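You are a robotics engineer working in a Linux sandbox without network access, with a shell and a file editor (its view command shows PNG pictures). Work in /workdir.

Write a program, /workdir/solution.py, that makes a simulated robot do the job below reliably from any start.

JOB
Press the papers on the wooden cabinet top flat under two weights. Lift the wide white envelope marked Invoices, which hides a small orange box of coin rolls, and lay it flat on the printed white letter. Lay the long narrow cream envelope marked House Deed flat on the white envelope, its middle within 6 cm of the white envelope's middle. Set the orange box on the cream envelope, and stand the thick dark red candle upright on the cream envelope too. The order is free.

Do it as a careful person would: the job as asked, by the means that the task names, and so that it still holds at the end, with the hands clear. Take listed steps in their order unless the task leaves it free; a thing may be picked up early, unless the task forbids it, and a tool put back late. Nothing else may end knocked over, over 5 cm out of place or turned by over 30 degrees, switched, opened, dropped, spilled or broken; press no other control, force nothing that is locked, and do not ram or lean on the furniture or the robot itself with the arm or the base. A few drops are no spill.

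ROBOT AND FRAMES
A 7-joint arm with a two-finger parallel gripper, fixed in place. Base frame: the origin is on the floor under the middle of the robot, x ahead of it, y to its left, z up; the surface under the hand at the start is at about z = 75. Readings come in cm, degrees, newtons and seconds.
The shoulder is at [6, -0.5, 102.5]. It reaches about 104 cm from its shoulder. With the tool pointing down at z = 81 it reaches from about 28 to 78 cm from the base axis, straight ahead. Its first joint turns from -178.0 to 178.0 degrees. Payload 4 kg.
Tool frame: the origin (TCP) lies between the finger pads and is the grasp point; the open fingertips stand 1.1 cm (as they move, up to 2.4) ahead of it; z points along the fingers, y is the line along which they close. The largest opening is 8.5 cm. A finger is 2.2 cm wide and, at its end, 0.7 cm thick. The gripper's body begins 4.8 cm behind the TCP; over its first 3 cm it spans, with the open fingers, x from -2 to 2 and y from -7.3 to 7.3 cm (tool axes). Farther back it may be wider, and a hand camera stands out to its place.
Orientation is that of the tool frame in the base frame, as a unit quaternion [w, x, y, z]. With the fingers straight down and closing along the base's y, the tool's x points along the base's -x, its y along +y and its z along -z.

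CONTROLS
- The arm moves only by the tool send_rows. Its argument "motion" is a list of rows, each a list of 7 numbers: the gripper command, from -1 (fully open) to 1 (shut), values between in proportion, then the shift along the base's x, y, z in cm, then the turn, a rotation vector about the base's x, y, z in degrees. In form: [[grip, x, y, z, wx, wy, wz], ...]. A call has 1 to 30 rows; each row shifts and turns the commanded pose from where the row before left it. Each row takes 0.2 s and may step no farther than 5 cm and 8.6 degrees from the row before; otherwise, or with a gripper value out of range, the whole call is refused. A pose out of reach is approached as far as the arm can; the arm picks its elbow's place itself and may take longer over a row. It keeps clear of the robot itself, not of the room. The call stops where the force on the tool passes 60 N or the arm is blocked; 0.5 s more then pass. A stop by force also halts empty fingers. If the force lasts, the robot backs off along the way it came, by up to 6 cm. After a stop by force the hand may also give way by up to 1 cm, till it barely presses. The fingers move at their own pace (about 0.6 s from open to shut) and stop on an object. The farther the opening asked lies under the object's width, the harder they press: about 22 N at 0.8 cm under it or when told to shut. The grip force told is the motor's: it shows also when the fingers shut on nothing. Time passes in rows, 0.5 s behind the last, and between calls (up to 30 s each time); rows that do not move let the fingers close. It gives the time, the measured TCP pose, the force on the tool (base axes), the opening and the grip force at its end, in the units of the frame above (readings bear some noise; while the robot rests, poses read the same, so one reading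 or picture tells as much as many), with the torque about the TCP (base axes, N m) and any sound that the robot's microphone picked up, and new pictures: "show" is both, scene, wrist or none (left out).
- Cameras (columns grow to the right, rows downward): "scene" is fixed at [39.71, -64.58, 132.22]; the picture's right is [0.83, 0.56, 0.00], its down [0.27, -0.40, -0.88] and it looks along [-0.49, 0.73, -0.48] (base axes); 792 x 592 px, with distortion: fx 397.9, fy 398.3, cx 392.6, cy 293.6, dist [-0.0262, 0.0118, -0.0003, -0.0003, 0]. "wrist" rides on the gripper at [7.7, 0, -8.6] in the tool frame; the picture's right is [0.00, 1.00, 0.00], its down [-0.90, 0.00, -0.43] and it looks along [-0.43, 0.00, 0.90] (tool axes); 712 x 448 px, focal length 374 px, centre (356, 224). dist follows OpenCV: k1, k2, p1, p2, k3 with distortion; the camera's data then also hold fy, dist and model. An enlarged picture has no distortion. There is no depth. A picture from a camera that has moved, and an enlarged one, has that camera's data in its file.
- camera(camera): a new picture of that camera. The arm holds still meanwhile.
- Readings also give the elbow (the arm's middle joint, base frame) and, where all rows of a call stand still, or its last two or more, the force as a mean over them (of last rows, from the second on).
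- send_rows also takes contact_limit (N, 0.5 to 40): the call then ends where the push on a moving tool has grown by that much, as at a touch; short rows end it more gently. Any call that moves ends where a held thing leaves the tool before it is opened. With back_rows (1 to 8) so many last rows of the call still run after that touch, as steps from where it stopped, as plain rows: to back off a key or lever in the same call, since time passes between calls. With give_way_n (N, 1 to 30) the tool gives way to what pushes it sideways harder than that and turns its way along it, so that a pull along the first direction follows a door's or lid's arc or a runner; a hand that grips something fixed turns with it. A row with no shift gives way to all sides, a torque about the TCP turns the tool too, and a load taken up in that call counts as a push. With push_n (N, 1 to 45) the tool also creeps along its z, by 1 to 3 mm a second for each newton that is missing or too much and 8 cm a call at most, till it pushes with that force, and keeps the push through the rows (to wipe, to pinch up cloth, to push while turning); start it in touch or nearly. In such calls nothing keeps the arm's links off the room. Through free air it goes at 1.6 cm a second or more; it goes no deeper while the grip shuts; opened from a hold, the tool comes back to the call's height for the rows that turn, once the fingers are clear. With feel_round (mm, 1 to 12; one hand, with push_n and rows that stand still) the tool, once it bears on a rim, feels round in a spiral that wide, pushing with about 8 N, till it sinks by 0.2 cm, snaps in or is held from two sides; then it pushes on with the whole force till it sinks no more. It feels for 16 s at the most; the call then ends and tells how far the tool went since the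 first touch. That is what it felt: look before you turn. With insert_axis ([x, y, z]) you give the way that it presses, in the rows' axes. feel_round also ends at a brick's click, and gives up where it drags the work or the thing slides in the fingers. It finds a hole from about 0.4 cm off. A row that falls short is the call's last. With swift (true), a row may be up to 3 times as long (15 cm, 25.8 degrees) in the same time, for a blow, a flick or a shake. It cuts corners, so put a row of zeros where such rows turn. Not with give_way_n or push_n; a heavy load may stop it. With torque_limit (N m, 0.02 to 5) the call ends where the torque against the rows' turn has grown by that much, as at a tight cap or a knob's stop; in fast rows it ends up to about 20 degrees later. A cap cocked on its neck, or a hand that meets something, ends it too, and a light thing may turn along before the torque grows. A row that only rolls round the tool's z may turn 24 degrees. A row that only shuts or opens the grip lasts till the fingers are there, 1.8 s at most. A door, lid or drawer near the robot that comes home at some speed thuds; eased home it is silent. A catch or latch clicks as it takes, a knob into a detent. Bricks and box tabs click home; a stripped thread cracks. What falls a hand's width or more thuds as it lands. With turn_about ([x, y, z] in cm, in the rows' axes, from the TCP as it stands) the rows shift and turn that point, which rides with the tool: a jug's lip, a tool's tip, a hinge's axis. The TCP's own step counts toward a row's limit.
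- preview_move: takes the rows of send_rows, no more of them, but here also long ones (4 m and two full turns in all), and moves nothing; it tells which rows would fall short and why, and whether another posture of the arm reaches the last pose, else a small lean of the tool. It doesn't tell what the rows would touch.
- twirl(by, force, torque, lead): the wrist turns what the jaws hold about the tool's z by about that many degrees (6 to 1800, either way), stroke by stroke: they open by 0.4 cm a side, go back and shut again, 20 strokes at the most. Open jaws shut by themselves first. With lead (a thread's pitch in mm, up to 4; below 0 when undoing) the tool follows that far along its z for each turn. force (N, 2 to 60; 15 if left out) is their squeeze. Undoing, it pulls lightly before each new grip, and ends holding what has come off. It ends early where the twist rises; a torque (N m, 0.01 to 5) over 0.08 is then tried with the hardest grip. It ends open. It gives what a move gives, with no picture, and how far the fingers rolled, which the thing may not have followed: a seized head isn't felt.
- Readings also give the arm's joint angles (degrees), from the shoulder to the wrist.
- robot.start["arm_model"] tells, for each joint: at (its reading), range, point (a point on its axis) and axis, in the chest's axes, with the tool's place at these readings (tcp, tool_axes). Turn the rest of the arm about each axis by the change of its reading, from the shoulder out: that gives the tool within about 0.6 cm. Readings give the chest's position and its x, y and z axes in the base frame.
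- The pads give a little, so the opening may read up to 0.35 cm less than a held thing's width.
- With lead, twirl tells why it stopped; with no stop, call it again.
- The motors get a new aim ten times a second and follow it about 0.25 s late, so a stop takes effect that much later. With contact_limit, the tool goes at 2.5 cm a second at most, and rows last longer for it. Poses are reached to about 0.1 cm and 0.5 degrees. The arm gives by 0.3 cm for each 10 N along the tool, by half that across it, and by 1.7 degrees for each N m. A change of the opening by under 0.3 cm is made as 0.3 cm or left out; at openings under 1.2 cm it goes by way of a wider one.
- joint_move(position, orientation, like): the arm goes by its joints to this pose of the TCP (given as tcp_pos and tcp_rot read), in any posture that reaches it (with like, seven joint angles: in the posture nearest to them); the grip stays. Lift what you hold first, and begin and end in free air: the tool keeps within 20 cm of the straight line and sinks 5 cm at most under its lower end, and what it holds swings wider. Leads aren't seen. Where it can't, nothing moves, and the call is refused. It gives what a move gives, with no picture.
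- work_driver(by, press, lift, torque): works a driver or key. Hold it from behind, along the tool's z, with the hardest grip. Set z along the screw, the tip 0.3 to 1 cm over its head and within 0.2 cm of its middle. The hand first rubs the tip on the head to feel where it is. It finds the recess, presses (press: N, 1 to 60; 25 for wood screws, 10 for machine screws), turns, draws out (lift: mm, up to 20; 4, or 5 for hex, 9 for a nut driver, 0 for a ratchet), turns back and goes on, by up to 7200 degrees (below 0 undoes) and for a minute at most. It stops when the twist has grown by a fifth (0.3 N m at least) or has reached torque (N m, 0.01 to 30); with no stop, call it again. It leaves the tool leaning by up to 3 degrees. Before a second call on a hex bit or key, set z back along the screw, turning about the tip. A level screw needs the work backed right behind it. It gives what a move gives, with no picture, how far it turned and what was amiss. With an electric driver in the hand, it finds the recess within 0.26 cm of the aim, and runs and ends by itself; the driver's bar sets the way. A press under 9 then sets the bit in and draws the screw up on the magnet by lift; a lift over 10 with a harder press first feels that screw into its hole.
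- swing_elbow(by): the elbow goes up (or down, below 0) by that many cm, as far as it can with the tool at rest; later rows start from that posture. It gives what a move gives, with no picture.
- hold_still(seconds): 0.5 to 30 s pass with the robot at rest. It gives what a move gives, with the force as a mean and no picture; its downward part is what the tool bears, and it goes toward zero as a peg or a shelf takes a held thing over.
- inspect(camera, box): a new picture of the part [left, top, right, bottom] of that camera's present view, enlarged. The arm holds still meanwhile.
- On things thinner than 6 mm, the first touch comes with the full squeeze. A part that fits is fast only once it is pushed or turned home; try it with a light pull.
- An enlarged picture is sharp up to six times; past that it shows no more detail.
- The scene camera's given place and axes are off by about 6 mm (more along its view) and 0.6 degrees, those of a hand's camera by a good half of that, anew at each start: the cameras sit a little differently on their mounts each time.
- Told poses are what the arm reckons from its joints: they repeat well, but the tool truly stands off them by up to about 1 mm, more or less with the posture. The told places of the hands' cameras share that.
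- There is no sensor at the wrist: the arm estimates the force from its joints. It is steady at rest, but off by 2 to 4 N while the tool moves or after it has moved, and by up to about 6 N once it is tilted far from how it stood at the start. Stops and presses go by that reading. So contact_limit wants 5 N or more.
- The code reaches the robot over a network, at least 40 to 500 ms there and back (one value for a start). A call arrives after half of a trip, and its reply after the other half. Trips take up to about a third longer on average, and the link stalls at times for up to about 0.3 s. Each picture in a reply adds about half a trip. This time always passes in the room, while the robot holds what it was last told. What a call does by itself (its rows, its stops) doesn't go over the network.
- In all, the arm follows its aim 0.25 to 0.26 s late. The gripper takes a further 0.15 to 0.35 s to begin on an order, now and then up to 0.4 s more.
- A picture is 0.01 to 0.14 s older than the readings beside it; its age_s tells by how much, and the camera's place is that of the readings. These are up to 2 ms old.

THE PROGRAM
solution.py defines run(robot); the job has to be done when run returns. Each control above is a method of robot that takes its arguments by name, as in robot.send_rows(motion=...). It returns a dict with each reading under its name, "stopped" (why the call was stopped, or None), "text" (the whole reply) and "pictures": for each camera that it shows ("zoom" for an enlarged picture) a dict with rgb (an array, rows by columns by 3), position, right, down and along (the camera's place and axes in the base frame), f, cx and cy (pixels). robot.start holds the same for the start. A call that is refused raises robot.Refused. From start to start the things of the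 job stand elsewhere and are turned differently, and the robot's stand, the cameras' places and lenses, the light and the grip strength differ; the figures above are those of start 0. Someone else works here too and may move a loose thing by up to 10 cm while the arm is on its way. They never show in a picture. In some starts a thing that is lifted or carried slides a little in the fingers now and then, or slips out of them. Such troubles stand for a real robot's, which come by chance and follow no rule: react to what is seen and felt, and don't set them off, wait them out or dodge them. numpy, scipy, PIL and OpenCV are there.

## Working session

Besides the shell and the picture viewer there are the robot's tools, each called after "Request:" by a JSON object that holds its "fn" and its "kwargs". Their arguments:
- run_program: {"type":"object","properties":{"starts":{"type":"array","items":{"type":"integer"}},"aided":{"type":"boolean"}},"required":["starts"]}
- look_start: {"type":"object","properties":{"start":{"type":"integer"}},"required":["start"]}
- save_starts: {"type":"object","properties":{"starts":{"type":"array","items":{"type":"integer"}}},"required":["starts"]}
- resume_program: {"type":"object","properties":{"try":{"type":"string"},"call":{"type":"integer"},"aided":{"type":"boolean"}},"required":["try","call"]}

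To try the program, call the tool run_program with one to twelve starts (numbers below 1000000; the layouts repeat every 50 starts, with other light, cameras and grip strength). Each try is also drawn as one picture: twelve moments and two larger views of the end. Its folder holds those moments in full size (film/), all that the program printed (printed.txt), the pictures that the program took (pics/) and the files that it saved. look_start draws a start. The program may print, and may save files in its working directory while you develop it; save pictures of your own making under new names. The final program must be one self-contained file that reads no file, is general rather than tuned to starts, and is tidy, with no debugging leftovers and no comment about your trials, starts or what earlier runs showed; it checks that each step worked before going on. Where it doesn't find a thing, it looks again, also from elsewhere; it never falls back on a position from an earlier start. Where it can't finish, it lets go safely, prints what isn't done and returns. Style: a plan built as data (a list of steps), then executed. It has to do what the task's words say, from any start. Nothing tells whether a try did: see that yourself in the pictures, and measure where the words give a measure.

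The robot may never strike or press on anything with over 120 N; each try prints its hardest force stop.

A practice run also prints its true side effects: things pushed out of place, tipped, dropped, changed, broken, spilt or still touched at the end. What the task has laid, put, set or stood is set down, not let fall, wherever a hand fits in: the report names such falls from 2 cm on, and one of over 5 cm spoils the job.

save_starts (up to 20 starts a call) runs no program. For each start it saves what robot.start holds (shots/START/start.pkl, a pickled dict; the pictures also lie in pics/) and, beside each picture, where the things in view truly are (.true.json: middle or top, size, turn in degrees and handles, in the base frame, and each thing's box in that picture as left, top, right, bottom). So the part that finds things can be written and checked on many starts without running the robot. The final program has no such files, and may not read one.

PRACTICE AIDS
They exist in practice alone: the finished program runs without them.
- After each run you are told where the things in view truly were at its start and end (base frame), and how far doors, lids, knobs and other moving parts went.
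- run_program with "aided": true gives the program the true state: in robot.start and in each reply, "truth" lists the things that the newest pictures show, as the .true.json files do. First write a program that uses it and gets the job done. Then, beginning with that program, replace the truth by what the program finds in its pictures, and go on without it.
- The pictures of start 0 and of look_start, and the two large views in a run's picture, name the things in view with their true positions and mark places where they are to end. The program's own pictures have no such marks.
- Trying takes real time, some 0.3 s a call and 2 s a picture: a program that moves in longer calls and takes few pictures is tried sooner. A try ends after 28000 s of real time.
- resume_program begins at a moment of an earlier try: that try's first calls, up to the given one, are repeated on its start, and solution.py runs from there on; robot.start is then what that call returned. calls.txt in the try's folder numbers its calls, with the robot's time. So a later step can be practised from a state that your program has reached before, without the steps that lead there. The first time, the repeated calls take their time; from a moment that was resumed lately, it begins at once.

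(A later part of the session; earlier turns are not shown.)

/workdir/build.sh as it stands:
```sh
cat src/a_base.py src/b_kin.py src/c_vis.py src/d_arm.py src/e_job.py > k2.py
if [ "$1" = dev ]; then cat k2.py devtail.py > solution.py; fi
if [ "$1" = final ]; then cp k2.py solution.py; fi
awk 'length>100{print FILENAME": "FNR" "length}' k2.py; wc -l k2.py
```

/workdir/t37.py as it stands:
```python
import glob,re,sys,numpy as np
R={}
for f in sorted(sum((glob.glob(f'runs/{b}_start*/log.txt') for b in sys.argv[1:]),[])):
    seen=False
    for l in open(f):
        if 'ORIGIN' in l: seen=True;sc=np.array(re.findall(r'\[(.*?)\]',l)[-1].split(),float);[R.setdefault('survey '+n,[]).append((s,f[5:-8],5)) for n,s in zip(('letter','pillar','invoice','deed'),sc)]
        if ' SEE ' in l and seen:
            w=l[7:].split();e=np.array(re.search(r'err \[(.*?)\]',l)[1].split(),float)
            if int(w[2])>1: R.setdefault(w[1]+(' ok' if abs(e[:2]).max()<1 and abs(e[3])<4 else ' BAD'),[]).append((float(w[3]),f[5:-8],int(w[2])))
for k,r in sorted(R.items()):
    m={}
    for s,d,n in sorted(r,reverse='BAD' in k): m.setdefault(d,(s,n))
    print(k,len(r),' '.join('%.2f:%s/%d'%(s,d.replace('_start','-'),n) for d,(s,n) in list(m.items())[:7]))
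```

```bash
cd /workdir; cat src/e_job.py; cat rep.py; cat devtail.py
```

```text
# ---------------------------------------------------------------- the workplace

# Blocks to keep clear of, from the point of the cabinet's front edge that lies before the letter.
FURNITURE = {
    "cabinet": ((0, -200, -75), (70, 200, 0)),
    "wall cupboards": ((17.5, -200, 51), (70, 200, 125)),
    "side panel": ((17.9, -200, 0), (70, -23, 125)),
    "lake photo": ((21.5, -200, 0), (70, 10, 27)),
    "small photo": ((24, 26, 0), (70, 200, 27)),
    "award plaque": ((21.5, 36, 0), (70, 200, 27)),
    "back wall": ((29.5, -200, 0), (70, 200, 125)),
    "dark books": ((14.5, 28, 0), (32, 52, 5)),
    "yellow books": ((5.5, 57, 0), (26, 81, 5.6)),
    "desk chair": ((-85, 30, -75), (-48.5, 200, 65)),
}
UNSURVEYED = Room([((22, -200, 0), (99, 200, 99)), ((42, -200, 126), (99, 200, 200)),
                   ((-99, 25, 0), (-12, 200, 140))], [])
# Eye and target of the looks along the whole cabinet top, and eyes as seen from a single thing.
SURVEY = np.array([((14, 48, 118), (36, 62, 80)), ((14, 30, 120), (36, 32, 78)),
                   ((14, 28, 116), (35, 14, 77)), ((20, 14, 118), (35, 14, 77)),
                   ((16, 10, 120), (36, 2, 75))], float)
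VANTAGES = np.array([(-12, 0, 37), (-18, 14, 34), (-16, -14, 33), (-14, -26, 33), (-22, -4, 30)])
MOUNT_PLAY = (0.25, 0.25, 0.4, 0.3, 0.3, 0.3)


class Workplace:
    """The arm, with what it has seen of the cabinet and the things on it."""

    def __init__(self, robot):
        self.arm = Arm(robot)
        self.places = {}
        self.views = []
        self.mount = np.zeros(6)
        self.origin = None

    def room(self, without=None):
        if self.origin is None:
            return UNSURVEYED
        room = Room([self.origin + block for block in FURNITURE.values()], [])
        for kind, place in self.places.items():
            if kind is without:
                continue
            if kind.round:
                room.posts.append((place.pos[:2], kind.width / 2 + 0.5, place.top[2] + 1))
            else:
                corners = place.corners()
                room.blocks.append((corners.min(0), corners.max(0) + kind.height * UP))
        return room

    def travel(self, waypoints, wrist, towards=None):
        """Take the empty hand to the first waypoint, in a posture fit for the later ones too."""
        goal, gap = self.room(without=towards).posture(waypoints, wrist)
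        if gap < 0:
            raise Trouble("the arm has no room there")
        room, opening = self.room(), waypoints[0][2]
        fingers = finger_balls(max(opening, self.arm.opening))
        for posture in plan_route(self.arm.joints, goal, lambda q: room.gaps(q, fingers), ROOMY):
            self.arm.swing(posture)
        if opening != self.arm.asked_opening:
            self.arm.set_opening(opening)

    def picture(self):
        view = View(self.arm.call("camera", camera="wrist")["pictures"]["wrist"])
        view.remount(self.mount)
        return view

    def look(self, eye, target):
        """Add a picture of target from eye to the views; tell whether the arm had room for it."""
        for twist in (0, -20, -40, 20):
            way = [gaze(eye, target, bearing(target - eye) / 2 + twist)]
            if self.room().posture(way, 1)[1] >= ROOMY:
                self.travel(way, 1)
                self.views.append(self.picture())
                return True
        return False

    def find(self, kind):
        """Recognise a thing in two views or more, looking from further places until that works."""
        last = self.places[kind]
        if any(other.covers(last) for other in self.places.values()):
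            return last
        middle = (last.pos + last.top) / 2
        views = [view for view in self.views if view.shows_well(last)]
        looks = iter([*((middle + offset, middle) for offset in VANTAGES), *SURVEY])
        while True:
            if len(views) >= 2:
                place = locate(kind, views[-4:], self.places)
                if place.score >= kind.sure:
                    self.places[kind] = place
                    return place
            if not any(self.look(*look) for look in looks):
                raise Trouble(f"the {kind.name} is not to be seen")
            views.append(self.views[-1])

    def confirm(self, kind):
        """Make sure from close by that a thing is still in its place; give the picture."""
        view = self.picture()
        place = locate(kind, [view], self.places)
        if place.score < 0.6 * kind.sure or norm((place.pos - self.places[kind].pos)[:2]) > 1.5:
            raise Trouble(f"the {kind.name} is no longer where it was")
        return view

    def let_go(self, resting):
        """Lower what is held until it rests, near that height of the TCP; open and back away."""
        arm = self.arm
        for _ in range(3 if arm.holds else 0):
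            arm.follow([(np.r_[arm.pos[:2], resting - 3.5], arm.rot, 0)], step=0.5, touch=6)
            if arm.pos[2] < resting + 0.9:
                break
        opening = min(arm.opening + 2.5, FULL_OPENING)
        arm.follow([(arm.pos, arm.rot, opening)], rest=3)
        arm.follow([(arm.pos - 9 * arm.rot[:, 2], arm.rot, opening)], touch=12)


# ---------------------------------------------------------------- step: the survey

@dataclass(frozen=True)
class Survey:
    """Look along the cabinet top; find the things, the camera's true mount and the front edge."""
    text: str

    def done(self, work):
        return work.origin is not None

    def do(self, work):
        work.places, work.views, work.mount = {}, [], np.zeros(6)
        if sum(work.look(eye, target) for eye, target in SURVEY) < 2:
            raise Trouble("the arm has no room to look")
        kinds = (LETTER, CANDLE, INVOICE, DEED)
        rough = [locate(kind, work.views, {}) for kind in kinds]
        rough[:2] = [replace(place, pos=np.r_[place.pos[:2], TOP]) for place in rough[:2]]
        places, work.mount = fit(rough, work.views, mount=MOUNT_PLAY)
        work.places = dict(zip(kinds, places))
        letter, _, cover, _ = (place if place.score >= place.kind.sure else work.find(place.kind)
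                               for place in places)
        work.places[BOX] = Place(BOX, np.r_[cover.pos[:2], TOP], cover.rot)
        work.origin = np.array([front_edge(work.views, letter.pos), letter.pos[1], TOP])


# ---------------------------------------------------------------- step: laying an envelope

SLIDE_AHEAD = 1.2   # how far an envelope moves on as it slides off the finger
PINCH_LEVEL = 6.5   # height above the cabinet top that shut, level fingers need for their knuckle


@dataclass(frozen=True)
class Rim:
    """The point of an envelope's edge that the fingers take, turned by skew from straight in."""
    point: np.ndarray
    inward: float
    skew: float
    thickness: float

    def pose(self, depth, rise, dip, opening):
        """Waypoint with the lower fingertip depth inside this point and rise above it."""
        rot = turn(heading(self.inward + 90), dip) @ aim(self.inward + self.skew, 0)
        tip = self.point + depth * heading(self.inward + self.skew) + rise * UP
        width = max(opening, self.thickness)
        return tip - rot @ [0, -width / 2, tip_reach(width)], rot, opening


@dataclass(frozen=True)
class LayEnvelope:
    """Pinch an envelope where it overhangs its support and lay it on the middle of another paper.

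    The fingers take its right-hand end or its front edge, aside from that edge's middle and with
    one of skews. They reach depth under it; each of pulls draws it out for a deeper hold. It is
    raised by hoist, carried over and put down far edge first, at tilt.
    """
    text: str
    kind: Kind
    onto: Kind
    by_end: bool
    aside: float
    skews: tuple
    depth: float
    pulls: tuple
    hoist: float
    tilt: float

    @property
    def span(self):
        return self.kind.length if self.by_end else self.kind.width

    @property
    def bite(self):
        return self.depth + sum(self.pulls)

    def done(self, work):
        offset = work.find(self.onto).top - work.find(self.kind).pos
        return norm(offset[:2]) < 5.5 and abs(offset[2]) < 1.0

    def do(self, work):
        arm, place = work.arm, work.places[self.kind]
        if place.pos[2] < TOP + 4:
            raise Trouble(f"no finger fits under the {self.kind.name}")
        source, goal, slack, route = self.prepare(work, place)
        work.views = []
        *approach, freed, hoisted = self.taking(source)
        work.travel([*approach, freed, hoisted], -1, self.kind)
        work.confirm(self.kind)
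        try:
            self.pinch(arm, source)
            arm.move([freed], step=1)
            arm.move([hoisted], step=3)
            for posture in plan_route(arm.joints, route[0], slack, 2.0) + route[1:]:
                self.check_hold(arm)
                arm.swing(posture)
            self.check_hold(arm)
            work.places[self.kind] = goal
            self.lay(arm, self.rim(goal, source.skew))
        except Trouble:
            work.let_go(TOP)
            raise

    def rim(self, place, skew):
        inward = place.course if self.by_end else place.course - 90
        point = place.pos - self.span / 2 * heading(inward) + self.aside * heading(inward + 90)
        return Rim(point, inward, skew, self.kind.height)

    def taking(self, rim):
        """The outermost waypoints on the way in to the envelope and up with it."""
        return [rim.pose(-6, 5, 20, 5), rim.pose(-2, -1, 8, 5), rim.pose(self.depth, -1, 8, 5),
                rim.pose(self.depth, 4, 3, 0), rim.pose(self.depth, self.hoist, 4, 0)]

    def leaving(self, rim):
        """The outermost waypoints on the way down with the envelope and away from it."""
        return [rim.pose(self.bite, 9, 10, 0), rim.pose(self.bite, 4, self.tilt, 0),
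                rim.pose(self.bite, 1, 42, 6), rim.pose(-3, 1, 42, 6), rim.pose(-3, 9, 42, 6)]

    def prepare(self, work, place):
        """Choose the hold and the goal, as little askew as the room allows, and the way between."""
        room, base = work.room(without=self.kind), work.places[self.onto]
        source = room.choose([self.rim(place, skew) for skew in self.skews], self.taking, -1)
        goals = [Place(self.kind, base.top, turn(UP, base.course + twist))
                 for twist in sorted(range(-60, 61, 5), key=abs)]
        goal = room.choose(goals, lambda goal: self.leaving(self.rim(goal, source.skew)), -1)
        (start, end), gaps = zip(room.posture(self.taking(source)[::-1], -1),
                                 room.posture(self.leaving(self.rim(goal, source.skew)), -1))
        if min(gaps) < 0:
            raise Trouble(f"the arm has no room to move the {self.kind.name}")
        slack = self.carrying_slack(room, source, place, work.origin[0])
        return source, goal, slack, [start, *plan_route(start, end, slack, 2.0)]

    def carrying_slack(self, room, source, place, front):
        """Gaps of a posture with the envelope in hand, kept near level and over the cabinet."""
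        pos, rot, _ = source.pose(self.bite, 0, 0, 0)
        sheet = (place.pos + self.kind.underside(5) @ place.rot.T - pos) @ rot
        balls = np.vstack([finger_balls(self.kind.height), np.c_[sheet, np.full(len(sheet), 1.5)]])

        def slack(joints):
            points, _, axes = forward(joints)
            middle = points[:, 7] + axes @ sheet.mean(0)
            tilt = np.degrees(np.arccos(axes[:, 2, 1].clip(-1, 1)))
            return np.c_[room.gaps(joints, balls), middle[:, 0] - front - 0.5, (35 - tilt) / 2]

        return slack

    def check_hold(self, arm):
        if not arm.holds or arm.opening > self.kind.height + 0.5:
            raise Trouble(f"the {self.kind.name} is not between the fingers")

    def pinch(self, arm, rim):
        """Slip the lower finger under the edge, raise it a little and bring the upper one down."""
        depth, rise = self.depth, max(TOP + PINCH_LEVEL - rim.point[2], 0.9)
        arm.move([rim.pose(-2, -1, 8, 5)], touch=12)
        for pull in (*self.pulls, None):
            arm.move([rim.pose(depth, -1, 8, 5)], step=1, touch=12)
            arm.move([rim.pose(depth, rise, 6, 5), rim.pose(depth, rise, 6, 1.7)], step=0.5)
            arm.move([rim.pose(depth, rise, 6, 0)], rest=3)
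            self.check_hold(arm)
            if pull:
                arm.move([rim.pose(depth - pull, rise, 6, 0), rim.pose(depth - pull, rise, 6, 2)],
                         step=0.5, rest=3)
                arm.move([rim.pose(depth - pull, rise, 6, 5)], rest=3)
                arm.move([rim.pose(depth - pull, -1, 8, 5)], step=0.5)

    def lay(self, arm, rim):
        """Set the far edge down, open, and let the near edge slide down the retreating finger."""
        span, bite, tilt = self.span, self.bite, self.tilt

        def propping(slope, dip, opening, spare=0.0):
            depth = span * (1 - cos(slope)) + bite * cos(dip) - SLIDE_AHEAD
            return rim.pose(depth, span * sin(slope) - bite * sin(dip) + spare, dip, opening)

        low = np.degrees(np.arcsin((1.3 + bite * sin(30)) / span))
        arm.move([propping(tilt, tilt, 0, 0.4)], step=1, turn_step=3)
        arm.move([propping(tilt, tilt, 2, 0.2)], rest=2)
        arm.move([propping(tilt + (low - tilt) * part, tilt + (30 - tilt) * min(1, 1.5 * part),
                           2 + 4 * min(1, 2 * part)) for part in np.linspace(0, 1, 9)[1:]])
        depth = span * (1 - cos(low)) + bite * cos(30) - SLIDE_AHEAD
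        arm.move([rim.pose(depth - 1, 1, 42, 6)], step=0.5, turn_step=2.5)
        arm.move([rim.pose(depth - bite - 1.5, 1, 42, 6)], step=0.5)
        arm.move([rim.pose(depth - bite - 2.5, 9, 42, 6)])


# ---------------------------------------------------------------- step: setting a weight

ENVELOPES = (INVOICE, DEED)
LIFT = 2.8
HOP = 3.0
HAND_ROOM = 12.0   # how far from a weight's middle the candle must stand for the hand to fit


@dataclass(frozen=True)
class SetWeight:
    """Take a weight from above and set it on a paper, along that paper from its middle."""
    text: str
    kind: Kind
    onto: Kind
    along: float

    @property
    def bite(self):
        return min(self.kind.height / 2, 3.0)

    def done(self, work):
        foot = work.find(self.kind).pos
        if work.places[self.onto].inset(foot) < 2 and not self.clear_of_papers(work, foot):
            return False
        *_, base = (work.find(paper) for paper in ENVELOPES)
        return base.inset(foot) > 2 and abs(foot[2] - base.top[2]) < 1.0

    def do(self, work):
        place, base, candle = (work.places[kind] for kind in (self.kind, self.onto, CANDLE))
        if place is not candle and norm(candle.pos - place.pos) < HAND_ROOM:
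            if candle.pos[1] < place.pos[1] or not self.clear_of_papers(work, candle.pos):
                raise Trouble(f"the candle leaves no room to take the {self.kind.name}")
            aside = np.array([candle.pos[0], place.pos[1] + HAND_ROOM + 1.5, TOP])
            replace(self, kind=CANDLE).move(work, replace(candle, pos=aside))
        foot = base.top + self.along * heading(base.course)
        self.move(work, Place(self.kind, foot, turn(UP, base.course)))

    def pose(self, foot, course, opening, rise=0.0):
        return foot + (self.kind.height - self.bite + rise) * UP, downward(course), opening

    def patch(self, arm, sag=0.0):
        """Points of the top face, as it lies between the fingers, on the camera's side."""
        face = lattice(np.arange(0.8, self.kind.length / 2 + 0.6, 0.1), np.arange(-2.2, 2.2, 0.1),
                       sag - self.bite)
        return arm.pos + face @ arm.rot.T

    def clear_of_papers(self, work, foot):
        radius = norm(self.kind.footprint()).max()
        return all(work.places[paper].inset(foot) < -radius - 0.5 for paper in ENVELOPES)

    def move(self, work, goal):
        """Carry the weight low and in short hops, watching how far it sags in the fingers."""
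        arm, place = work.arm, work.places[self.kind]

        def way(courses):
            return [self.pose(foot, course, FULL_OPENING, rise)
                    for foot, course in zip((place.pos, goal.pos), courses) for rise in (10, 0)]

        first, last = work.room(without=self.kind).choose(self.courses(place, goal), way, 1)
        work.views = []
        work.travel(way((first, last)), 1, self.kind)
        level, sag = TOP, 0.0
        try:
            self.grasp(work, place, first)
            pattern = grain(work.picture(), self.patch(arm))
            for part in np.linspace(0, 1, int(norm(goal.pos - place.pos) / HOP) + 2):
                foot = np.r_[(place.pos + part * (goal.pos - place.pos))[:2], TOP + LIFT]
                course = first + part * (last - first)
                work.places[self.kind] = Place(self.kind, foot, turn(UP, course))
                slid = np.inf
                while slid > 0.8:
                    arm.move([self.pose(foot, course, 0, sag)], step=1)
                    view = work.picture()
                    slid, likeness = sinkage(pattern, view, self.patch(arm, sag), 4)
                    slid = min(slid, LIFT) if likeness > 0.4 else LIFT
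                    sag += slid
                    bearable = 1.5 if self.clear_of_papers(work, foot) else self.bite + 1
                    if sag > bearable or not arm.holds:
                        raise Trouble(f"the {self.kind.name} is slipping")
                    pattern = grain(view, self.patch(arm, sag))
            level, work.places[self.kind] = goal.pos[2], goal
        finally:
            work.let_go(level + self.kind.height - self.bite + sag)

    def courses(self, place, goal):
        """Possible pairs of the hand's course at taking the weight and at setting it down."""
        if self.kind.round:
            return [(course, course) for course in (-20, -45, -70, -95)]
        last = goal.course - 180
        first = last + wrap(place.course - last, 180)
        return [(first, last), (first - 180, last)]

    def grasp(self, work, place, course):
        """Come down around the weight, making sure that it is still there, and shut."""
        arm = work.arm
        above = work.confirm(self.kind)
        for rise in (self.bite + 3, 0):
            arm.move([self.pose(place.pos, course, FULL_OPENING, rise)], step=1, touch=8)
            patch = self.patch(arm, rise)
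            if sinkage(grain(above, patch), work.picture(), patch, 0.8)[1] < 0.5:
                raise Trouble(f"the {self.kind.name} is no longer where it was")
        arm.set_opening(0)
        if not -0.5 < arm.opening - self.kind.width < 1:
            raise Trouble(f"the fingers did not shut on the {self.kind.name}")


# ---------------------------------------------------------------- the plan

ATTEMPTS = 6
PLAN = [
    Survey("find the things on the cabinet top"),
    LayEnvelope("lay the white envelope on the letter", INVOICE, LETTER, by_end=True, aside=0,
                skews=(0,), depth=3.4, pulls=(), hoist=4, tilt=16),
    LayEnvelope("lay the cream envelope on the white one", DEED, INVOICE, by_end=False, aside=-10,
                skews=(10, 5, 0, -5, -10), depth=2.7, pulls=(1.5,), hoist=25, tilt=26),
    SetWeight("set the orange box on the cream envelope", BOX, DEED, along=-5.0),
    SetWeight("stand the candle on the cream envelope", CANDLE, DEED, along=5.5),
]


def achieve(work, step, attempts):
    """Look whether a step is done, and do it as long as it is not and attempts are left."""
    for left in range(attempts, -1, -1):
        try:
            if step.done(work):
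                return True
            if left:
                step.do(work)
        except Trouble as trouble:
            print(f"While trying to {step.text}: {trouble}.")
    return False


def run(robot):
    work = Workplace(robot)
    reached = list(takewhile(lambda step: achieve(work, step, ATTEMPTS), PLAN))
    undone = [step for step in PLAN if step not in reached or not achieve(work, step, 0)]
    for step in undone:
        print(f"Not done: {step.text}.")
    if not undone:
        print("The papers lie stacked under both weights.")
import sys,glob,re,numpy as np
for d in sorted(glob.glob(f'runs/{sys.argv[1]}_start*'),key=lambda s:int(s.split('start')[1])):
    try: L=open(d+'/log.txt').read().splitlines()
    except FileNotFoundError: print(d,'no log');continue
    print('==',d,L[-1][:6],' '.join(l.split('PREP')[1] for l in L if 'PREP' in l))
    near=[l for l in L if 'NEAR' in l]
    if near: print('  ',len(near),min(near,key=lambda l:float(re.search(r'(-?[\d.]+) ball',l)[1]))[:150])
    for l in L:
        k=l[7:].split()[0]
        if k in('TROUBLE','REFUSED'): print('  ',l[:170])
        if k=='STOP' and 'as much as was asked' not in l: print('  ',l[:170])
        if k=='MOVED' and not re.match(r'MOVED (\w+ envelope) \1',l[7:]): print('  ',l[:170])
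        if k=='SLID' and len(sys.argv)>2: print('  ',l[:170])
        if k=='PRELAY' and len(sys.argv)>2: print('  ',l[:60])
        if k=='SEE':
            e=np.array(re.search(r'err \[(.*?)\]',l)[1].split(),float);s=float(l[7:].split()[3])
            if not(abs(e[:3]).max()<.65 and abs(e[3])<3) or s<.5: print('  ',l[:170])


# ================= development logging only
import pickle
np.set_printoptions(precision=2,suppress=True,linewidth=200)
NM={LETTER:'letter',INVOICE:'invoice envelope',DEED:'deed envelope',BOX:'coin roll box',CANDLE:'pillar candle'}
class G: T={};log=[];held=None;rel=None;t=0;tag='';arm=None;views={};trace=[];sees=[]
def L(*a): G.log.append(f'{G.t:6.1f} '+' '.join(str(x) for x in a))
def true(k):
    t=G.T.get(NM[k])
    if t is None: return None
    c=np.array(t['centre'],float)
    if k is LETTER:
        C=np.array(t['own_corners']);return Place(k,C.mean(0),turn(UP,bearing(C[3]+C[2]-C[0]-C[1])))
    if 'foot_top_z' in t and t['tilt']==0 and k.height>1: c[2]=t['foot_top_z'][0]
    elif t['tilt']==0: c[2]=(c[2]+np.mean(t['foot_top_z']))/2-k.height/2
    else: c[2]-=k.height/2
    return Place(k,c,turn(UP,t['yaw']+(90 if k in(INVOICE,BOX) else 0)))
def err(p):
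    t=true(p.kind)
    return np.full(4,np.nan) if t is None else np.r_[p.pos-t.pos,0 if p.kind.round else wrap(p.course-t.course,180)]
_call=Arm.call
def call(s,c,**k):
    G.arm=s
    try: r=_call(s,c,**k)
    except Trouble as e: L('REFUSED',c,e);raise
    G.t=s.state['time_s']
    if not s.holds: G.held=None
    if c!='camera' and G.work.origin is not None:
        g=G.work.room(without=next((k for k in NM if NM[k]==G.tag),None)).gaps(s.joints[None],np.zeros((0,4)))[0]
        G.trace.append((G.t,c,G.tag,s.joints,s.pos,s.rot,g.min(),g.argmin(),k.get('motion')))
        if g.min()<1.2: L('NEAR',G.tag,c,round(g.min(),1),'ball',g.argmin(),s.joints)
    for t in r.get('truth',[]):
        n=t['name']
        if n in NM.values():
            o=G.T.get(n);G.T[n]=t;rel=(np.array(t['centre'])-s.pos)@s.rot
            if s.holds and G.held is None and n==G.tag: G.held=n;G.rel=rel;L('HOLD',n,rel,s.opening,s.state['finger_force'])
            if o is not None and n!=G.tag and norm(np.subtract(t['centre'],o['centre']))>.6 or o is not None and n==G.tag and not s.holds and G.fresh and norm(np.subtract(t['centre'],o['centre']))>.6: L('MOVED',G.tag,n,o['centre'],t['centre'],o.get('yaw'),t.get('yaw'),'tcp',s.pos)
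            if n==G.held:
                G.fresh=False
                if norm(rel-G.rel)>.35: L('SLID',n,rel-G.rel,t['centre'],t['tilt'],s.opening);G.rel=rel
    if r.get('stopped'): L('STOP',G.tag,r['stopped'][:110],s.pos)
    return r
Arm.call=call;G.fresh=True
_locate=locate
def locate(kind,views,known):
    p=_locate(kind,views,known);L('SEE',NM[kind].split()[0],len(views),'%.2f'%p.score,'err',err(p),'at',p.pos,round(p.course));G.sees.append(dict(kind=NM[kind],t=G.t,tag=G.tag,views=[(v.id,v.eye,v.axes) for v in views],known={NM[k]:(q.pos,q.rot) for k,q in known.items()},truth=dict(G.T)));return p
_vi=View.__init__
def vi(s,pic):
    _vi(s,pic);s.id=len(G.views);G.views[s.id]={**pic,'rgb':None if G.arm.holds and 'envelope' not in G.tag else cv2.imencode('.png',pic['rgb'])[1]}
View.__init__=vi
_sink=sinkage
def sinkage(pattern,view,patch,most):
    r=_sink(pattern,view,patch,most);t=G.T.get(G.tag)
    L('SINK',most,np.array(r),'true',None if t is None else round(patch[0,0,2]-t['centre'][2]-t['size'][2]/2,2));return r
def wrapdo(cls):
    f=cls.do
    def do(s,w):
        G.tag=NM[s.kind] if hasattr(s,'kind') else 'survey';G.fresh=True;L('DO',G.tag)
        try: f(s,w)
        except Trouble as e: L('TROUBLE',e);raise
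        if G.tag=='survey': L('ORIGIN',w.origin,w.mount*[1,1,1,57,57,57],np.array([p.score for p in w.places.values()]))
    cls.do=do
for c in (Survey,LayEnvelope,SetWeight): wrapdo(c)
_prep=LayEnvelope.prepare
def prep(s,w,p):
    r=_prep(s,w,p);L('PREP skew',r[0].skew,'course',round(r[1].course),'route',len(r[3]));return r
LayEnvelope.prepare=prep
_lay=LayEnvelope.lay
def lay(s,arm,rim):
    w=G.work;v=w.picture();pos,rot,_=rim.pose(s.bite,0,0,0);g=w.places[s.kind];R=arm.rot@rot.T
    held=Place(s.kind,arm.pos+R@(g.pos-pos),R@g.rot)
    p=_locate(s.onto,[v],{**w.places,s.kind:held});L('PRELAY','%.2f'%p.score,err(p),'joints',arm.joints)
    _lay(s,arm,rim)
LayEnvelope.lay=lay
_init=Workplace.__init__
def init(s,r): _init(s,r);G.work=s
Workplace.__init__=init
_run=run
def run(robot):
    try: _run(robot)
    finally:
        L('END',{n.split()[0]:(t['centre'],t.get('tilt')) for n,t in G.T.items()});pickle.dump((G.trace,G.sees,G.views),open('dev.pkl','wb'));open('log.txt','w').write('\n'.join(G.log)+'\n')
```

```bash
cd /workdir; sh build.sh dev; python3 -c "import ast;ast.parse(open('solution.py').read())"; ls runs | tail -5
```

```text
1137 k2.py
024_start65
025_start50
025_start52
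025_start57
025_start69
```

Request:
{"fn": "run_program", "kwargs": {"starts": [101,103,107,109,112,114,117,121], "aided": true}}

```text
start 101: the program ran to its end; ended at 488 s after 251 calls; force stops 0; side effects: none; picture: runs/026_start101/film.png
truly, at the start (base frame, cm): invoice envelope middle [31.5, 18.0, 80.3], turned 0.0 degrees; letter middle [33.5, -5.0, 75.0], its own corners [[27.7, -16.5, 75.0], [41.6, -15.0, 75.0], [39.3, 6.5, 75.0], [25.4, 5.0, 75.0]], 100% lying open; deed envelope middle [37.5, 63.0, 80.9], turned 90.0 degrees; pillar candle middle [30.0, 44.2, 86.2], turned 11.0 degrees; framed lake photo middle [54.5, -7.2, 88.3], turned -97.0 degrees; pale blue award panel middle [53.1, -22.4, 87.7], turned -100.0 degrees; small framed photo middle [52.0, 26.7, 86.2], turned -85.0 degrees; black award plaque middle [48.5, 38.9, 86.2], turned -92.0 degrees; book middle [47.2, 34.8, 78.7], turned -93.0 degrees; book middle [46.9, 35.2, 76.2], turned -93.0 degrees
truly, at the end (base frame, cm): invoice envelope middle [33.3, -5.4, 75.5], turned 1.0 degrees; letter middle [33.5, -4.9, 75.0], its own corners [[27.7, -16.4, 75.0], [41.6, -14.9, 75.0], [39.4, 6.6, 75.0], [25.4, 5.1, 75.0]], 100% lying open; deed envelope middle [33.9, -5.0, 76.1], turned 129.0 degrees; coin roll box middle [37.0, -9.1, 79.0], turned 40.0 degrees; pillar candle middle [30.2, -0.7, 87.6], turned 10.0 degrees; framed lake photo middle [54.5, -7.2, 88.3], turned -97.0 degrees; pale blue award panel middle [53.1, -22.4, 87.7], turned -100.0 degrees; small framed photo middle [52.0, 26.7, 86.2], turned -85.0 degrees
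truly, parts that move: hutch third door turns from 0 (shut) to 95 (open) degrees: 0 at the start, 0 to 0 on the way, 0 at the end; lateral file upper drawer slides from 0 (shut) to 360 (open) mm: 0 at the start, 0 to 0 on the way, 0 at the end; hutch second door turns from 0 (shut) to 95 (open) degrees: 0 at the start, 0 to 0 on the way, 0 at the end
The papers lie stacked under both weights.

start 103: the program ran to its end; ended at 589 s after 259 calls; force stops 0; side effects: none; picture: runs/026_start103/film.png
truly, at the start (base frame, cm): invoice envelope middle [31.5, 28.0, 80.3], turned 0.0 degrees; letter middle [33.5, 5.0, 75.0], its own corners [[27.7, -6.5, 75.0], [41.6, -5.0, 75.0], [39.3, 16.5, 75.0], [25.4, 15.0, 75.0]], 100% lying open; deed envelope middle [37.5, 73.0, 80.9], turned 90.0 degrees; coin roll box middle [31.5, 28.0, 77.5], turned 90.0 degrees; pillar candle middle [32.7, 50.6, 86.2], turned 180.0 degrees; framed lake photo middle [54.5, 2.8, 88.3], turned -97.0 degrees; hutch fourth door middle [42.8, 1.2, 151.0], turned to 0.0 degrees (shut 0.0, open 95.0); pale blue award panel middle [53.1, -12.4, 87.7], turned -100.0 degrees; small framed photo middle [52.0, 36.7, 86.2], turned -85.0 degrees
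truly, at the end (base frame, cm): invoice envelope middle [33.7, 4.6, 75.4], turned -4.0 degrees; letter middle [33.5, 5.1, 75.0], its own corners [[27.6, -6.4, 75.0], [41.6, -4.9, 75.0], [39.4, 16.6, 75.0], [25.4, 15.1, 75.0]], 100% lying open; deed envelope middle [34.7, 4.7, 76.0], turned 127.0 degrees; coin roll box middle [37.7, 0.6, 78.8], turned 37.0 degrees; pillar candle middle [31.3, 9.4, 87.6], turned 179.0 degrees; framed lake photo middle [54.5, 2.8, 88.3], turned -97.0 degrees; pale blue award panel middle [53.1, -12.4, 87.7], turned -100.0 degrees; hutch fourth door middle [42.8, 1.2, 151.0], turned to 0.0 degrees (shut 0.0, open 95.0)
truly, parts that move: hutch fourth door turns from 0 (shut) to 95 (open) degrees: 0 at the start, 0 to 0 on the way, 0 at the end; hutch third door turns from 0 (shut) to 95 (open) degrees: 0 at the start, 0 to 0 on the way, 0 at the end; lateral file upper drawer slides from 0 (shut) to 360 (open) mm: 0 at the start, 0 to 0 on the way, 0 at the end; hutch second door turns from 0 (shut) to 95 (open) degrees: 0 at the start, 0 to 0 on the way, 0 at the end
While trying to set the orange box on the cream envelope: the orange box is slipping.
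The papers lie stacked under both weights.

start 107: the program ran to its end; ended at 514 s after 279 calls; force stops 0; side effects: none; picture: runs/026_start107/film.png
truly, at the start (base frame, cm): invoice envelope middle [36.5, 23.0, 80.3], turned 0.0 degrees; letter middle [38.5, 0.0, 75.0], its own corners [[32.7, -11.5, 75.0], [46.6, -10.0, 75.0], [44.3, 11.5, 75.0], [30.4, 10.0, 75.0]], 100% lying open; deed envelope middle [42.5, 68.0, 80.9], turned 90.0 degrees; pillar candle middle [32.7, 39.6, 86.2], turned -74.0 degrees; framed lake photo middle [59.5, -2.2, 88.3], turned -97.0 degrees; pale blue award panel middle [58.1, -17.4, 87.7], turned -100.0 degrees; small framed photo middle [57.0, 31.7, 86.2], turned -85.0 degrees
truly, at the end (base frame, cm): invoice envelope middle [38.3, -0.6, 75.4], turned 1.0 degrees; letter middle [38.5, 0.2, 75.0], its own corners [[32.7, -11.3, 75.0], [46.6, -9.8, 75.0], [44.3, 11.6, 75.0], [30.4, 10.2, 75.0]], 100% lying open; deed envelope middle [38.9, -0.7, 76.0], turned 113.0 degrees; coin roll box middle [40.7, -5.4, 78.8], turned -157.0 degrees; pillar candle middle [36.6, 4.5, 87.6], turned -74.0 degrees; framed lake photo middle [59.5, -2.2, 88.3], turned -97.0 degrees; pale blue award panel middle [58.1, -17.4, 87.7], turned -100.0 degrees
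truly, parts that move: lateral file upper drawer slides from 0 (shut) to 360 (open) mm: 0 at the start, 0 to 0 on the way, 0 at the end
While trying to set the orange box on the cream envelope: the orange box is no longer where it was.
The papers lie stacked under both weights.

start 109: the program ran to its end; ended at 510 s after 225 calls; force stops 0; side effects: none; picture: runs/026_start109/film.png
truly, at the start (base frame, cm): invoice envelope middle [31.5, 28.0, 80.3], turned 0.0 degrees; letter middle [33.5, 5.0, 75.0], its own corners [[27.7, -6.5, 75.0], [41.6, -5.0, 75.0], [39.3, 16.5, 75.0], [25.4, 15.0, 75.0]], 100% lying open; deed envelope middle [37.5, 73.0, 80.9], turned 90.0 degrees; pillar candle middle [31.0, 51.8, 86.2], turned -107.0 degrees; small framed photo middle [52.0, 36.7, 86.2], turned -85.0 degrees; framed lake photo middle [54.5, 2.8, 88.3], turned -97.0 degrees; black award plaque middle [48.5, 48.9, 86.2], turned -92.0 degrees; book middle [47.2, 44.8, 78.7], turned -93.0 degrees; book middle [46.9, 45.2, 76.2], turned -93.0 degrees; framed city print middle [70.5, 45.0, 93.0], turned -90.0 degrees; pale blue award panel middle [53.1, -12.4, 87.7], turned -100.0 degrees
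truly, at the end (base frame, cm): invoice envelope middle [33.5, 5.9, 75.4], turned -5.0 degrees; letter middle [33.6, 5.8, 75.0], its own corners [[27.8, -5.7, 75.0], [41.8, -4.1, 75.0], [39.4, 17.3, 75.0], [25.5, 15.8, 75.0]], 100% lying open; deed envelope middle [34.3, 6.0, 76.0], turned 136.0 degrees; coin roll box middle [38.0, 2.8, 78.8], turned 46.0 degrees; pillar candle middle [30.4, 10.1, 87.6], turned -105.0 degrees; framed lake photo middle [54.5, 2.8, 88.3], turned -97.0 degrees; pale blue award panel middle [53.1, -12.4, 87.7], turned -100.0 degrees; small framed photo middle [52.0, 36.7, 86.2], turned -85.0 degrees
truly, parts that move: hutch third door turns from 0 (shut) to 95 (open) degrees: 0 at the start, 0 to 0 on the way, 0 at the end; lateral file upper drawer slides from 0 (shut) to 360 (open) mm: 0 at the start, 0 to 0 on the way, 0 at the end; hutch second door turns from 0 (shut) to 95 (open) degrees: 0 at the start, 0 to 0 on the way, 0 at the end
The papers lie stacked under both weights.

start 112: the program ran to its end; ended at 441 s after 232 calls; force stops 0; side effects: none; picture: runs/026_start112/film.png
truly, at the start (base frame, cm): invoice envelope middle [36.5, 23.0, 80.3], turned 0.0 degrees; letter middle [38.5, 0.0, 75.0], its own corners [[32.7, -11.5, 75.0], [46.6, -10.0, 75.0], [44.3, 11.5, 75.0], [30.4, 10.0, 75.0]], 100% lying open; deed envelope middle [42.5, 68.0, 80.9], turned 90.0 degrees; pillar candle middle [33.5, 42.0, 86.2], turned -63.0 degrees
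truly, at the end (base frame, cm): invoice envelope middle [38.5, -0.6, 75.4], turned 2.0 degrees; letter middle [38.6, 0.2, 75.0], its own corners [[32.8, -11.3, 75.0], [46.7, -9.8, 75.0], [44.3, 11.7, 75.0], [30.4, 10.2, 75.0]], 100% lying open; deed envelope middle [38.9, -0.9, 76.0], turned 114.0 degrees; coin roll box middle [40.6, -5.8, 78.8], turned 23.0 degrees; pillar candle middle [36.6, 4.2, 87.6], turned -62.0 degrees; framed lake photo middle [59.5, -2.2, 88.3], turned -97.0 degrees; pale blue award panel middle [58.1, -17.4, 87.7], turned -100.0 degrees; hutch fourth door middle [47.8, -3.8, 151.0], turned to 0.0 degrees (shut 0.0, open 95.0)
truly, parts that move: hutch third door turns from 0 (shut) to 95 (open) degrees: 0 at the start, 0 to 0 on the way, 0 at the end; hutch fourth door turns from 0 (shut) to 95 (open) degrees: 0 at the start, 0 to 0 on the way, 0 at the end; lateral file upper drawer slides from 0 (shut) to 360 (open) mm: 0 at the start, 0 to 0 on the way, 0 at the end; hutch second door turns from 0 (shut) to 95 (open) degrees: 0 at the start, 0 to 0 on the way, 0 at the end
The papers lie stacked under both weights.

start 114: the program ran to its end; ended at 521 s after 243 calls; force stops 0; side effects: none; picture: runs/026_start114/film.png
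truly, at the start (base frame, cm): invoice envelope middle [31.5, 18.0, 80.3], turned 0.0 degrees; letter middle [33.5, -5.0, 75.0], its own corners [[27.7, -16.5, 75.0], [41.6, -15.0, 75.0], [39.3, 6.5, 75.0], [25.4, 5.0, 75.0]], 100% lying open; deed envelope middle [37.5, 63.0, 80.9], turned 90.0 degrees; coin roll box middle [31.5, 18.0, 77.5], turned 90.0 degrees; pillar candle middle [30.6, 42.8, 86.2], turned -136.0 degrees; chair backrest middle [-30.8, 51.5, 91.7], turned to -0.0 degrees (shut 0.0, open 25.0)
truly, at the end (base frame, cm): invoice envelope middle [33.4, -5.7, 75.4], turned 0.0 degrees; letter middle [33.5, -4.9, 75.0], its own corners [[27.7, -16.4, 75.0], [41.6, -15.0, 75.0], [39.4, 6.5, 75.0], [25.4, 5.1, 75.0]], 100% lying open; deed envelope middle [34.2, -5.7, 76.0], turned 112.0 degrees; coin roll box middle [35.9, -10.3, 78.8], turned 22.0 degrees; pillar candle middle [31.9, -0.5, 87.6], turned -136.0 degrees; framed lake photo middle [54.5, -7.2, 88.3], turned -97.0 degrees; pale blue award panel middle [53.1, -22.4, 87.7], turned -100.0 degrees; hutch fourth door middle [42.8, -8.8, 151.0], turned to 0.0 degrees (shut 0.0, open 95.0)
truly, parts that move: chair backrest turns from 0 (shut) to 25 (open) degrees: -0 at the start, -0 to -0 on the way, -0 at the end; hutch third door turns from 0 (shut) to 95 (open) degrees: 0 at the start, 0 to 0 on the way, 0 at the end; hutch fourth door turns from 0 (shut) to 95 (open) degrees: 0 at the start, 0 to 0 on the way, 0 at the end; lateral file upper drawer slides from 0 (shut) to 360 (open) mm: 0 at the start, 0 to 0 on the way, 0 at the end; hutch second door turns from 0 (shut) to 95 (open) degrees: 0 at the start, 0 to 0 on the way, 0 at the end
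While trying to set the orange box on the cream envelope: the orange box is no longer where it was.
The papers lie stacked under both weights.

start 117: the program ran to its end; ended at 559 s after 257 calls; force stops 0; side effects: none; picture: runs/026_start117/film.png
truly, at the start (base frame, cm): invoice envelope middle [31.5, 23.0, 80.3], turned 0.0 degrees; letter middle [33.5, 0.0, 75.0], its own corners [[27.7, -11.5, 75.0], [41.6, -10.0, 75.0], [39.3, 11.5, 75.0], [25.4, 10.0, 75.0]], 100% lying open; deed envelope middle [37.5, 68.0, 80.9], turned 90.0 degrees; pillar candle middle [30.3, 44.8, 86.2], turned 127.0 degrees; small framed photo middle [52.0, 31.7, 86.2], turned -85.0 degrees; black award plaque middle [48.5, 43.9, 86.2], turned -92.0 degrees; hutch third door middle [42.8, 35.6, 151.0], turned to 0.0 degrees (shut 0.0, open 95.0); book middle [47.2, 39.8, 78.7], turned -93.0 degrees
truly, at the end (base frame, cm): invoice envelope middle [33.7, -0.5, 75.4], turned 1.0 degrees; deed envelope middle [33.6, -0.4, 76.0], turned 121.0 degrees; coin roll box middle [36.1, -5.0, 78.8], turned 31.0 degrees; pillar candle middle [30.8, 4.5, 87.6], turned 126.0 degrees; framed lake photo middle [54.5, -2.2, 88.3], turned -97.0 degrees; pale blue award panel middle [53.1, -17.4, 87.7], turned -100.0 degrees; small framed photo middle [52.0, 31.7, 86.2], turned -85.0 degrees
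truly, parts that move: hutch third door turns from 0 (shut) to 95 (open) degrees: 0 at the start, 0 to 0 on the way, 0 at the end; hutch fourth door turns from 0 (shut) to 95 (open) degrees: 0 at the start, 0 to 0 on the way, 0 at the end; lateral file upper drawer slides from 0 (shut) to 360 (open) mm: 0 at the start, 0 to 0 on the way, 0 at the end; hutch second door turns from 0 (shut) to 95 (open) degrees: 0 at the start, 0 to 0 on the way, 0 at the end
While trying to lay the cream envelope on the white one: the arm finds no free way.
While trying to stand the candle on the cream envelope: the red candle is slipping.
The papers lie stacked under both weights.

start 121: the program ran to its end; ended at 462 s after 238 calls; force stops 0; side effects: none; picture: runs/026_start121/film.png
truly, at the start (base frame, cm): invoice envelope middle [31.5, 18.0, 80.3], turned 0.0 degrees; letter middle [33.5, -5.0, 75.0], its own corners [[27.7, -16.5, 75.0], [41.6, -15.0, 75.0], [39.3, 6.5, 75.0], [25.4, 5.0, 75.0]], 100% lying open; deed envelope middle [37.5, 63.0, 80.9], turned 90.0 degrees; pillar candle middle [28.2, 44.2, 86.2], turned 98.0 degrees; black award plaque middle [48.5, 38.9, 86.2], turned -92.0 degrees; small framed photo middle [52.0, 26.7, 86.2], turned -85.0 degrees; hutch third door middle [42.8, 30.6, 151.0], turned to 0.0 degrees (shut 0.0, open 95.0); book middle [47.2, 34.8, 78.7], turned -93.0 degrees; book middle [46.9, 35.2, 76.2], turned -93.0 degrees; framed city print middle [70.5, 35.0, 93.0], turned -90.0 degrees
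truly, at the end (base frame, cm): invoice envelope middle [33.5, -5.0, 75.4], turned 0.0 degrees; letter middle [33.4, -4.9, 75.0], its own corners [[27.4, -16.3, 75.0], [41.4, -15.0, 75.0], [39.4, 6.5, 75.0], [25.4, 5.2, 75.0]], 100% lying open; deed envelope middle [34.1, -4.6, 76.1], turned 133.0 degrees; coin roll box middle [37.6, -8.4, 78.9], turned 43.0 degrees; pillar candle middle [30.3, -0.7, 87.6], turned 98.0 degrees; framed lake photo middle [54.5, -7.2, 88.3], turned -97.0 degrees; pale blue award panel middle [53.1, -22.4, 87.7], turned -100.0 degrees
truly, parts that move: hutch third door turns from 0 (shut) to 95 (open) degrees: 0 at the start, 0 to 0 on the way, 0 at the end; hutch fourth door turns from 0 (shut) to 95 (open) degrees: 0 at the start, 0 to 0 on the way, 0 at the end; lateral file upper drawer slides from 0 (shut) to 360 (open) mm: 0 at the start, 0 to 0 on the way, 0 at the end; hutch second door turns from 0 (shut) to 95 (open) degrees: 0 at the start, 0 to 0 on the way, 0 at the end
The papers lie stacked under both weights.
```

```bash
cd /workdir; python3 rep.py 026 x | cut -c1-160; python3 t37.py 026
```

```text
== runs/026_start101  487.6  skew 0 course 91 route 9  skew -5 course 121 route 13
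     99.3 PRELAY 0.89 [-0.15  0.19 -0.07 -0.04] joints [ -58.3 
    252.9 PRELAY 0.40 [19.96 -5.52  3.07 -8.46] joints [-93.4  
== runs/026_start103  588.0  skew 0 course 86 route 8  skew 10 course 121 route 15
     98.2 PRELAY 0.88 [-0.06  0.17 -0.   -0.21] joints [-55.5  
    230.4 SLID deed envelope [-0.19  0.03  0.53] [36.6, 72.7, 105.6] 4 0.59
    263.2 PRELAY 0.52 [ 32.32   7.42   0.28 -56.83] joints [-98
    348.3 SLID coin roll box [0.04 0.01 2.9 ] [31.4, 28.1, 77.5] 0 6.89
    357.4 TROUBLE the orange box is slipping
== runs/026_start107  513.6  skew 0 course 91 route 6  skew 10 course 106 route 12
     91.0 PRELAY 0.89 [-0.17  0.03  0.09 -0.1 ] joints [-50.9  
    226.3 PRELAY 0.49 [ 28.63   4.22  -0.22 -67.89] joints [-96
    291.9 MOVED coin roll box coin roll box [36.5, 23.0, 77.5] [35.2, 30.4, 77.5] 90.0 92.0 tcp [36.38 22.96 82.97]
    298.0 TROUBLE the orange box is no longer where it was
    334.3 SLID coin roll box [0.02 0.19 2.58] [35.2, 30.4, 77.5] 0 6.53
    334.3 MOVED coin roll box pillar candle [32.7, 39.6, 86.3] [32.7, 39.4, 88.9] -74.0 -74.0 tcp [32.58 39.42 97.2 ]
    335.9 SLID coin roll box [-0.83 -2.05  0.15] [35.2, 30.4, 77.5] 0 6.53
    335.9 MOVED coin roll box pillar candle [32.7, 39.4, 88.9] [32.6, 41.6, 89.0] -74.0 -74.0 tcp [32.52 41.68 97.33]
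    337.5 SLID coin roll box [-0.8  -1.85 -0.02] [35.2, 30.4, 77.5] 0 6.53
    337.5 MOVED coin roll box pillar candle [32.6, 41.6, 89.0] [32.6, 43.7, 88.9] -74.0 -75.0 tcp [32.52 43.79 97.26]
    339.9 SLID coin roll box [ 0.03 -0.09 -2.66] [35.2, 30.4, 77.5] 0 6.53
    339.9 MOVED coin roll box pillar candle [32.6, 43.7, 88.9] [32.7, 43.8, 86.3] -75.0 -75.0 tcp [32.54 43.86 94.59]
    358.4 SEE coin 1 0.52 err [-0.68 -0.09 -0.01 -0.48] at [34.52 30.31 74.99] 2
== runs/026_start109  508.9  skew 0 course 86 route 8  skew 10 course 126 route 11
     87.9 PRELAY 0.89 [0.17 0.12 0.14 0.02] joints [-55.   63.4
    214.8 SLID deed envelope [ 0.32  0.03 -0.33] [41.2, 75.2, 113.4] 21 0.6
    233.9 PRELAY 0.44 [ 0.7   0.44 -0.15  0.38] joints [-78.1  
    508.9 SEE coin 2 0.47 err [ 0.72  0.27  0.01 -2.1 ] at [38.72  3.07 76.31] 134
== runs/026_start112  440.6  skew 0 course 91 route 6  skew 10 course 106 route 10
     83.8 PRELAY 0.89 [-0.31  0.22 -0.19  0.07] joints [-51.8  
    217.9 PRELAY 0.48 [30.55 -2.07 -1.01 -8.59] joints [-97.2  
== runs/026_start114  520.2  skew 0 course 91 route 8  skew 5 course 106 route 12
     27.4 SEE letter 5 0.81 err [-0.31 -0.05  0.67  0.17] at [33.19 -5.05 75.67] 96
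     94.2 PRELAY 0.91 [-0.16  0.19 -0.03 -0.19] joints [ -58.1 
    248.6 PRELAY 0.61 [29.6  -5.31  0.07 78.68] joints [-116.6 
    318.2 MOVED coin roll box coin roll box [31.5, 18.0, 77.5] [38.3, 15.5, 77.5] 90.0 92.0 tcp [31.34 18.1  82.96]
    324.9 TROUBLE the orange box is no longer where it was
== runs/026_start117  558.9  skew 0 course 91 route 5  skew 10 course 111 route 12
     17.0 SEE letter 5 0.82 err [-0.54  0.03 -0.7   0.08] at [32.96  0.03 74.3 ] 96
     17.0 SEE invoice 5 0.86 err [-0.56 -0.03 -0.75  0.13] at [30.94 22.97 79.23] 90
     17.0 SEE deed 5 0.77 err [-0.47  0.03 -1.    0.12] at [37.03 68.03 79.6 ] 90
     80.7 PRELAY 0.84 [-0.21  0.13  0.01 -0.1 ] joints [-55.7  
    142.0 TROUBLE the arm finds no free way
    225.0 SLID deed envelope [ 0.35 -0.09 -0.61] [35.5, 50.7, 110.5] 19 0.61
    236.3 PRELAY 0.43 [ 29.28   5.13  -0.22 -65.33] joints [-10
    427.6 SLID pillar candle [ 0.05 -0.11  2.27] [30.0, 44.6, 86.7] 1 6.49
    436.1 TROUBLE the red candle is slipping
    543.4 SEE coin 2 0.47 err [ 0.16 -0.77 -0.15 -0.01] at [36.26 -5.77 76.15] 121
== runs/026_start121  461.4  skew 0 course 91 route 7  skew -10 course 126 route 13
     79.8 PRELAY 0.89 [-0.03  0.18 -0.   -0.14] joints [ -58.5 
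    220.0 PRELAY 0.39 [26.53 -8.64  0.12 -8.37] joints [-99.7  
coin ok 27 0.47:026-109/2 0.47:026-117/2 0.53:026-121/2 0.55:026-112/2 0.57:026-107/2 0.59:026-114/2 0.61:026-103/2
deed ok 77 0.63:026-109/2 0.64:026-121/2 0.68:026-103/2 0.69:026-112/3 0.71:026-101/2 0.73:026-114/3 0.74:026-107/3
invoice ok 101 0.86:026-117/2 0.88:026-109/2 0.88:026-112/2 0.88:026-121/2 0.90:026-107/2 0.90:026-114/2 0.91:026-101/2
letter ok 8 0.95:026-109/3 0.95:026-112/2 0.96:026-107/2 0.96:026-117/3 0.96:026-121/2 0.97:026-114/2 0.98:026-101/2
pillar ok 25 0.57:026-109/2 0.59:026-121/2 0.60:026-101/2 0.61:026-117/2 0.63:026-107/2 0.64:026-103/2 0.64:026-112/2
survey deed 8 0.72:026-109/5 0.76:026-121/5 0.78:026-103/5 0.79:026-101/5 0.80:026-117/5 0.82:026-114/5 0.86:026-112/5
survey invoice 8 0.86:026-107/5 0.89:026-112/5 0.89:026-117/5 0.92:026-121/5 0.93:026-101/5 0.93:026-109/5 0.93:026-114/5
survey letter 8 0.81:026-121/5 0.82:026-101/5 0.82:026-107/5 0.82:026-112/5 0.82:026-114/5 0.83:026-117/5 0.87:026-109/5
survey pillar 8 0.62:026-101/5 0.62:026-121/5 0.64:026-117/5 0.66:026-109/5 0.66:026-112/5 0.67:026-103/5 0.68:026-114/5
```

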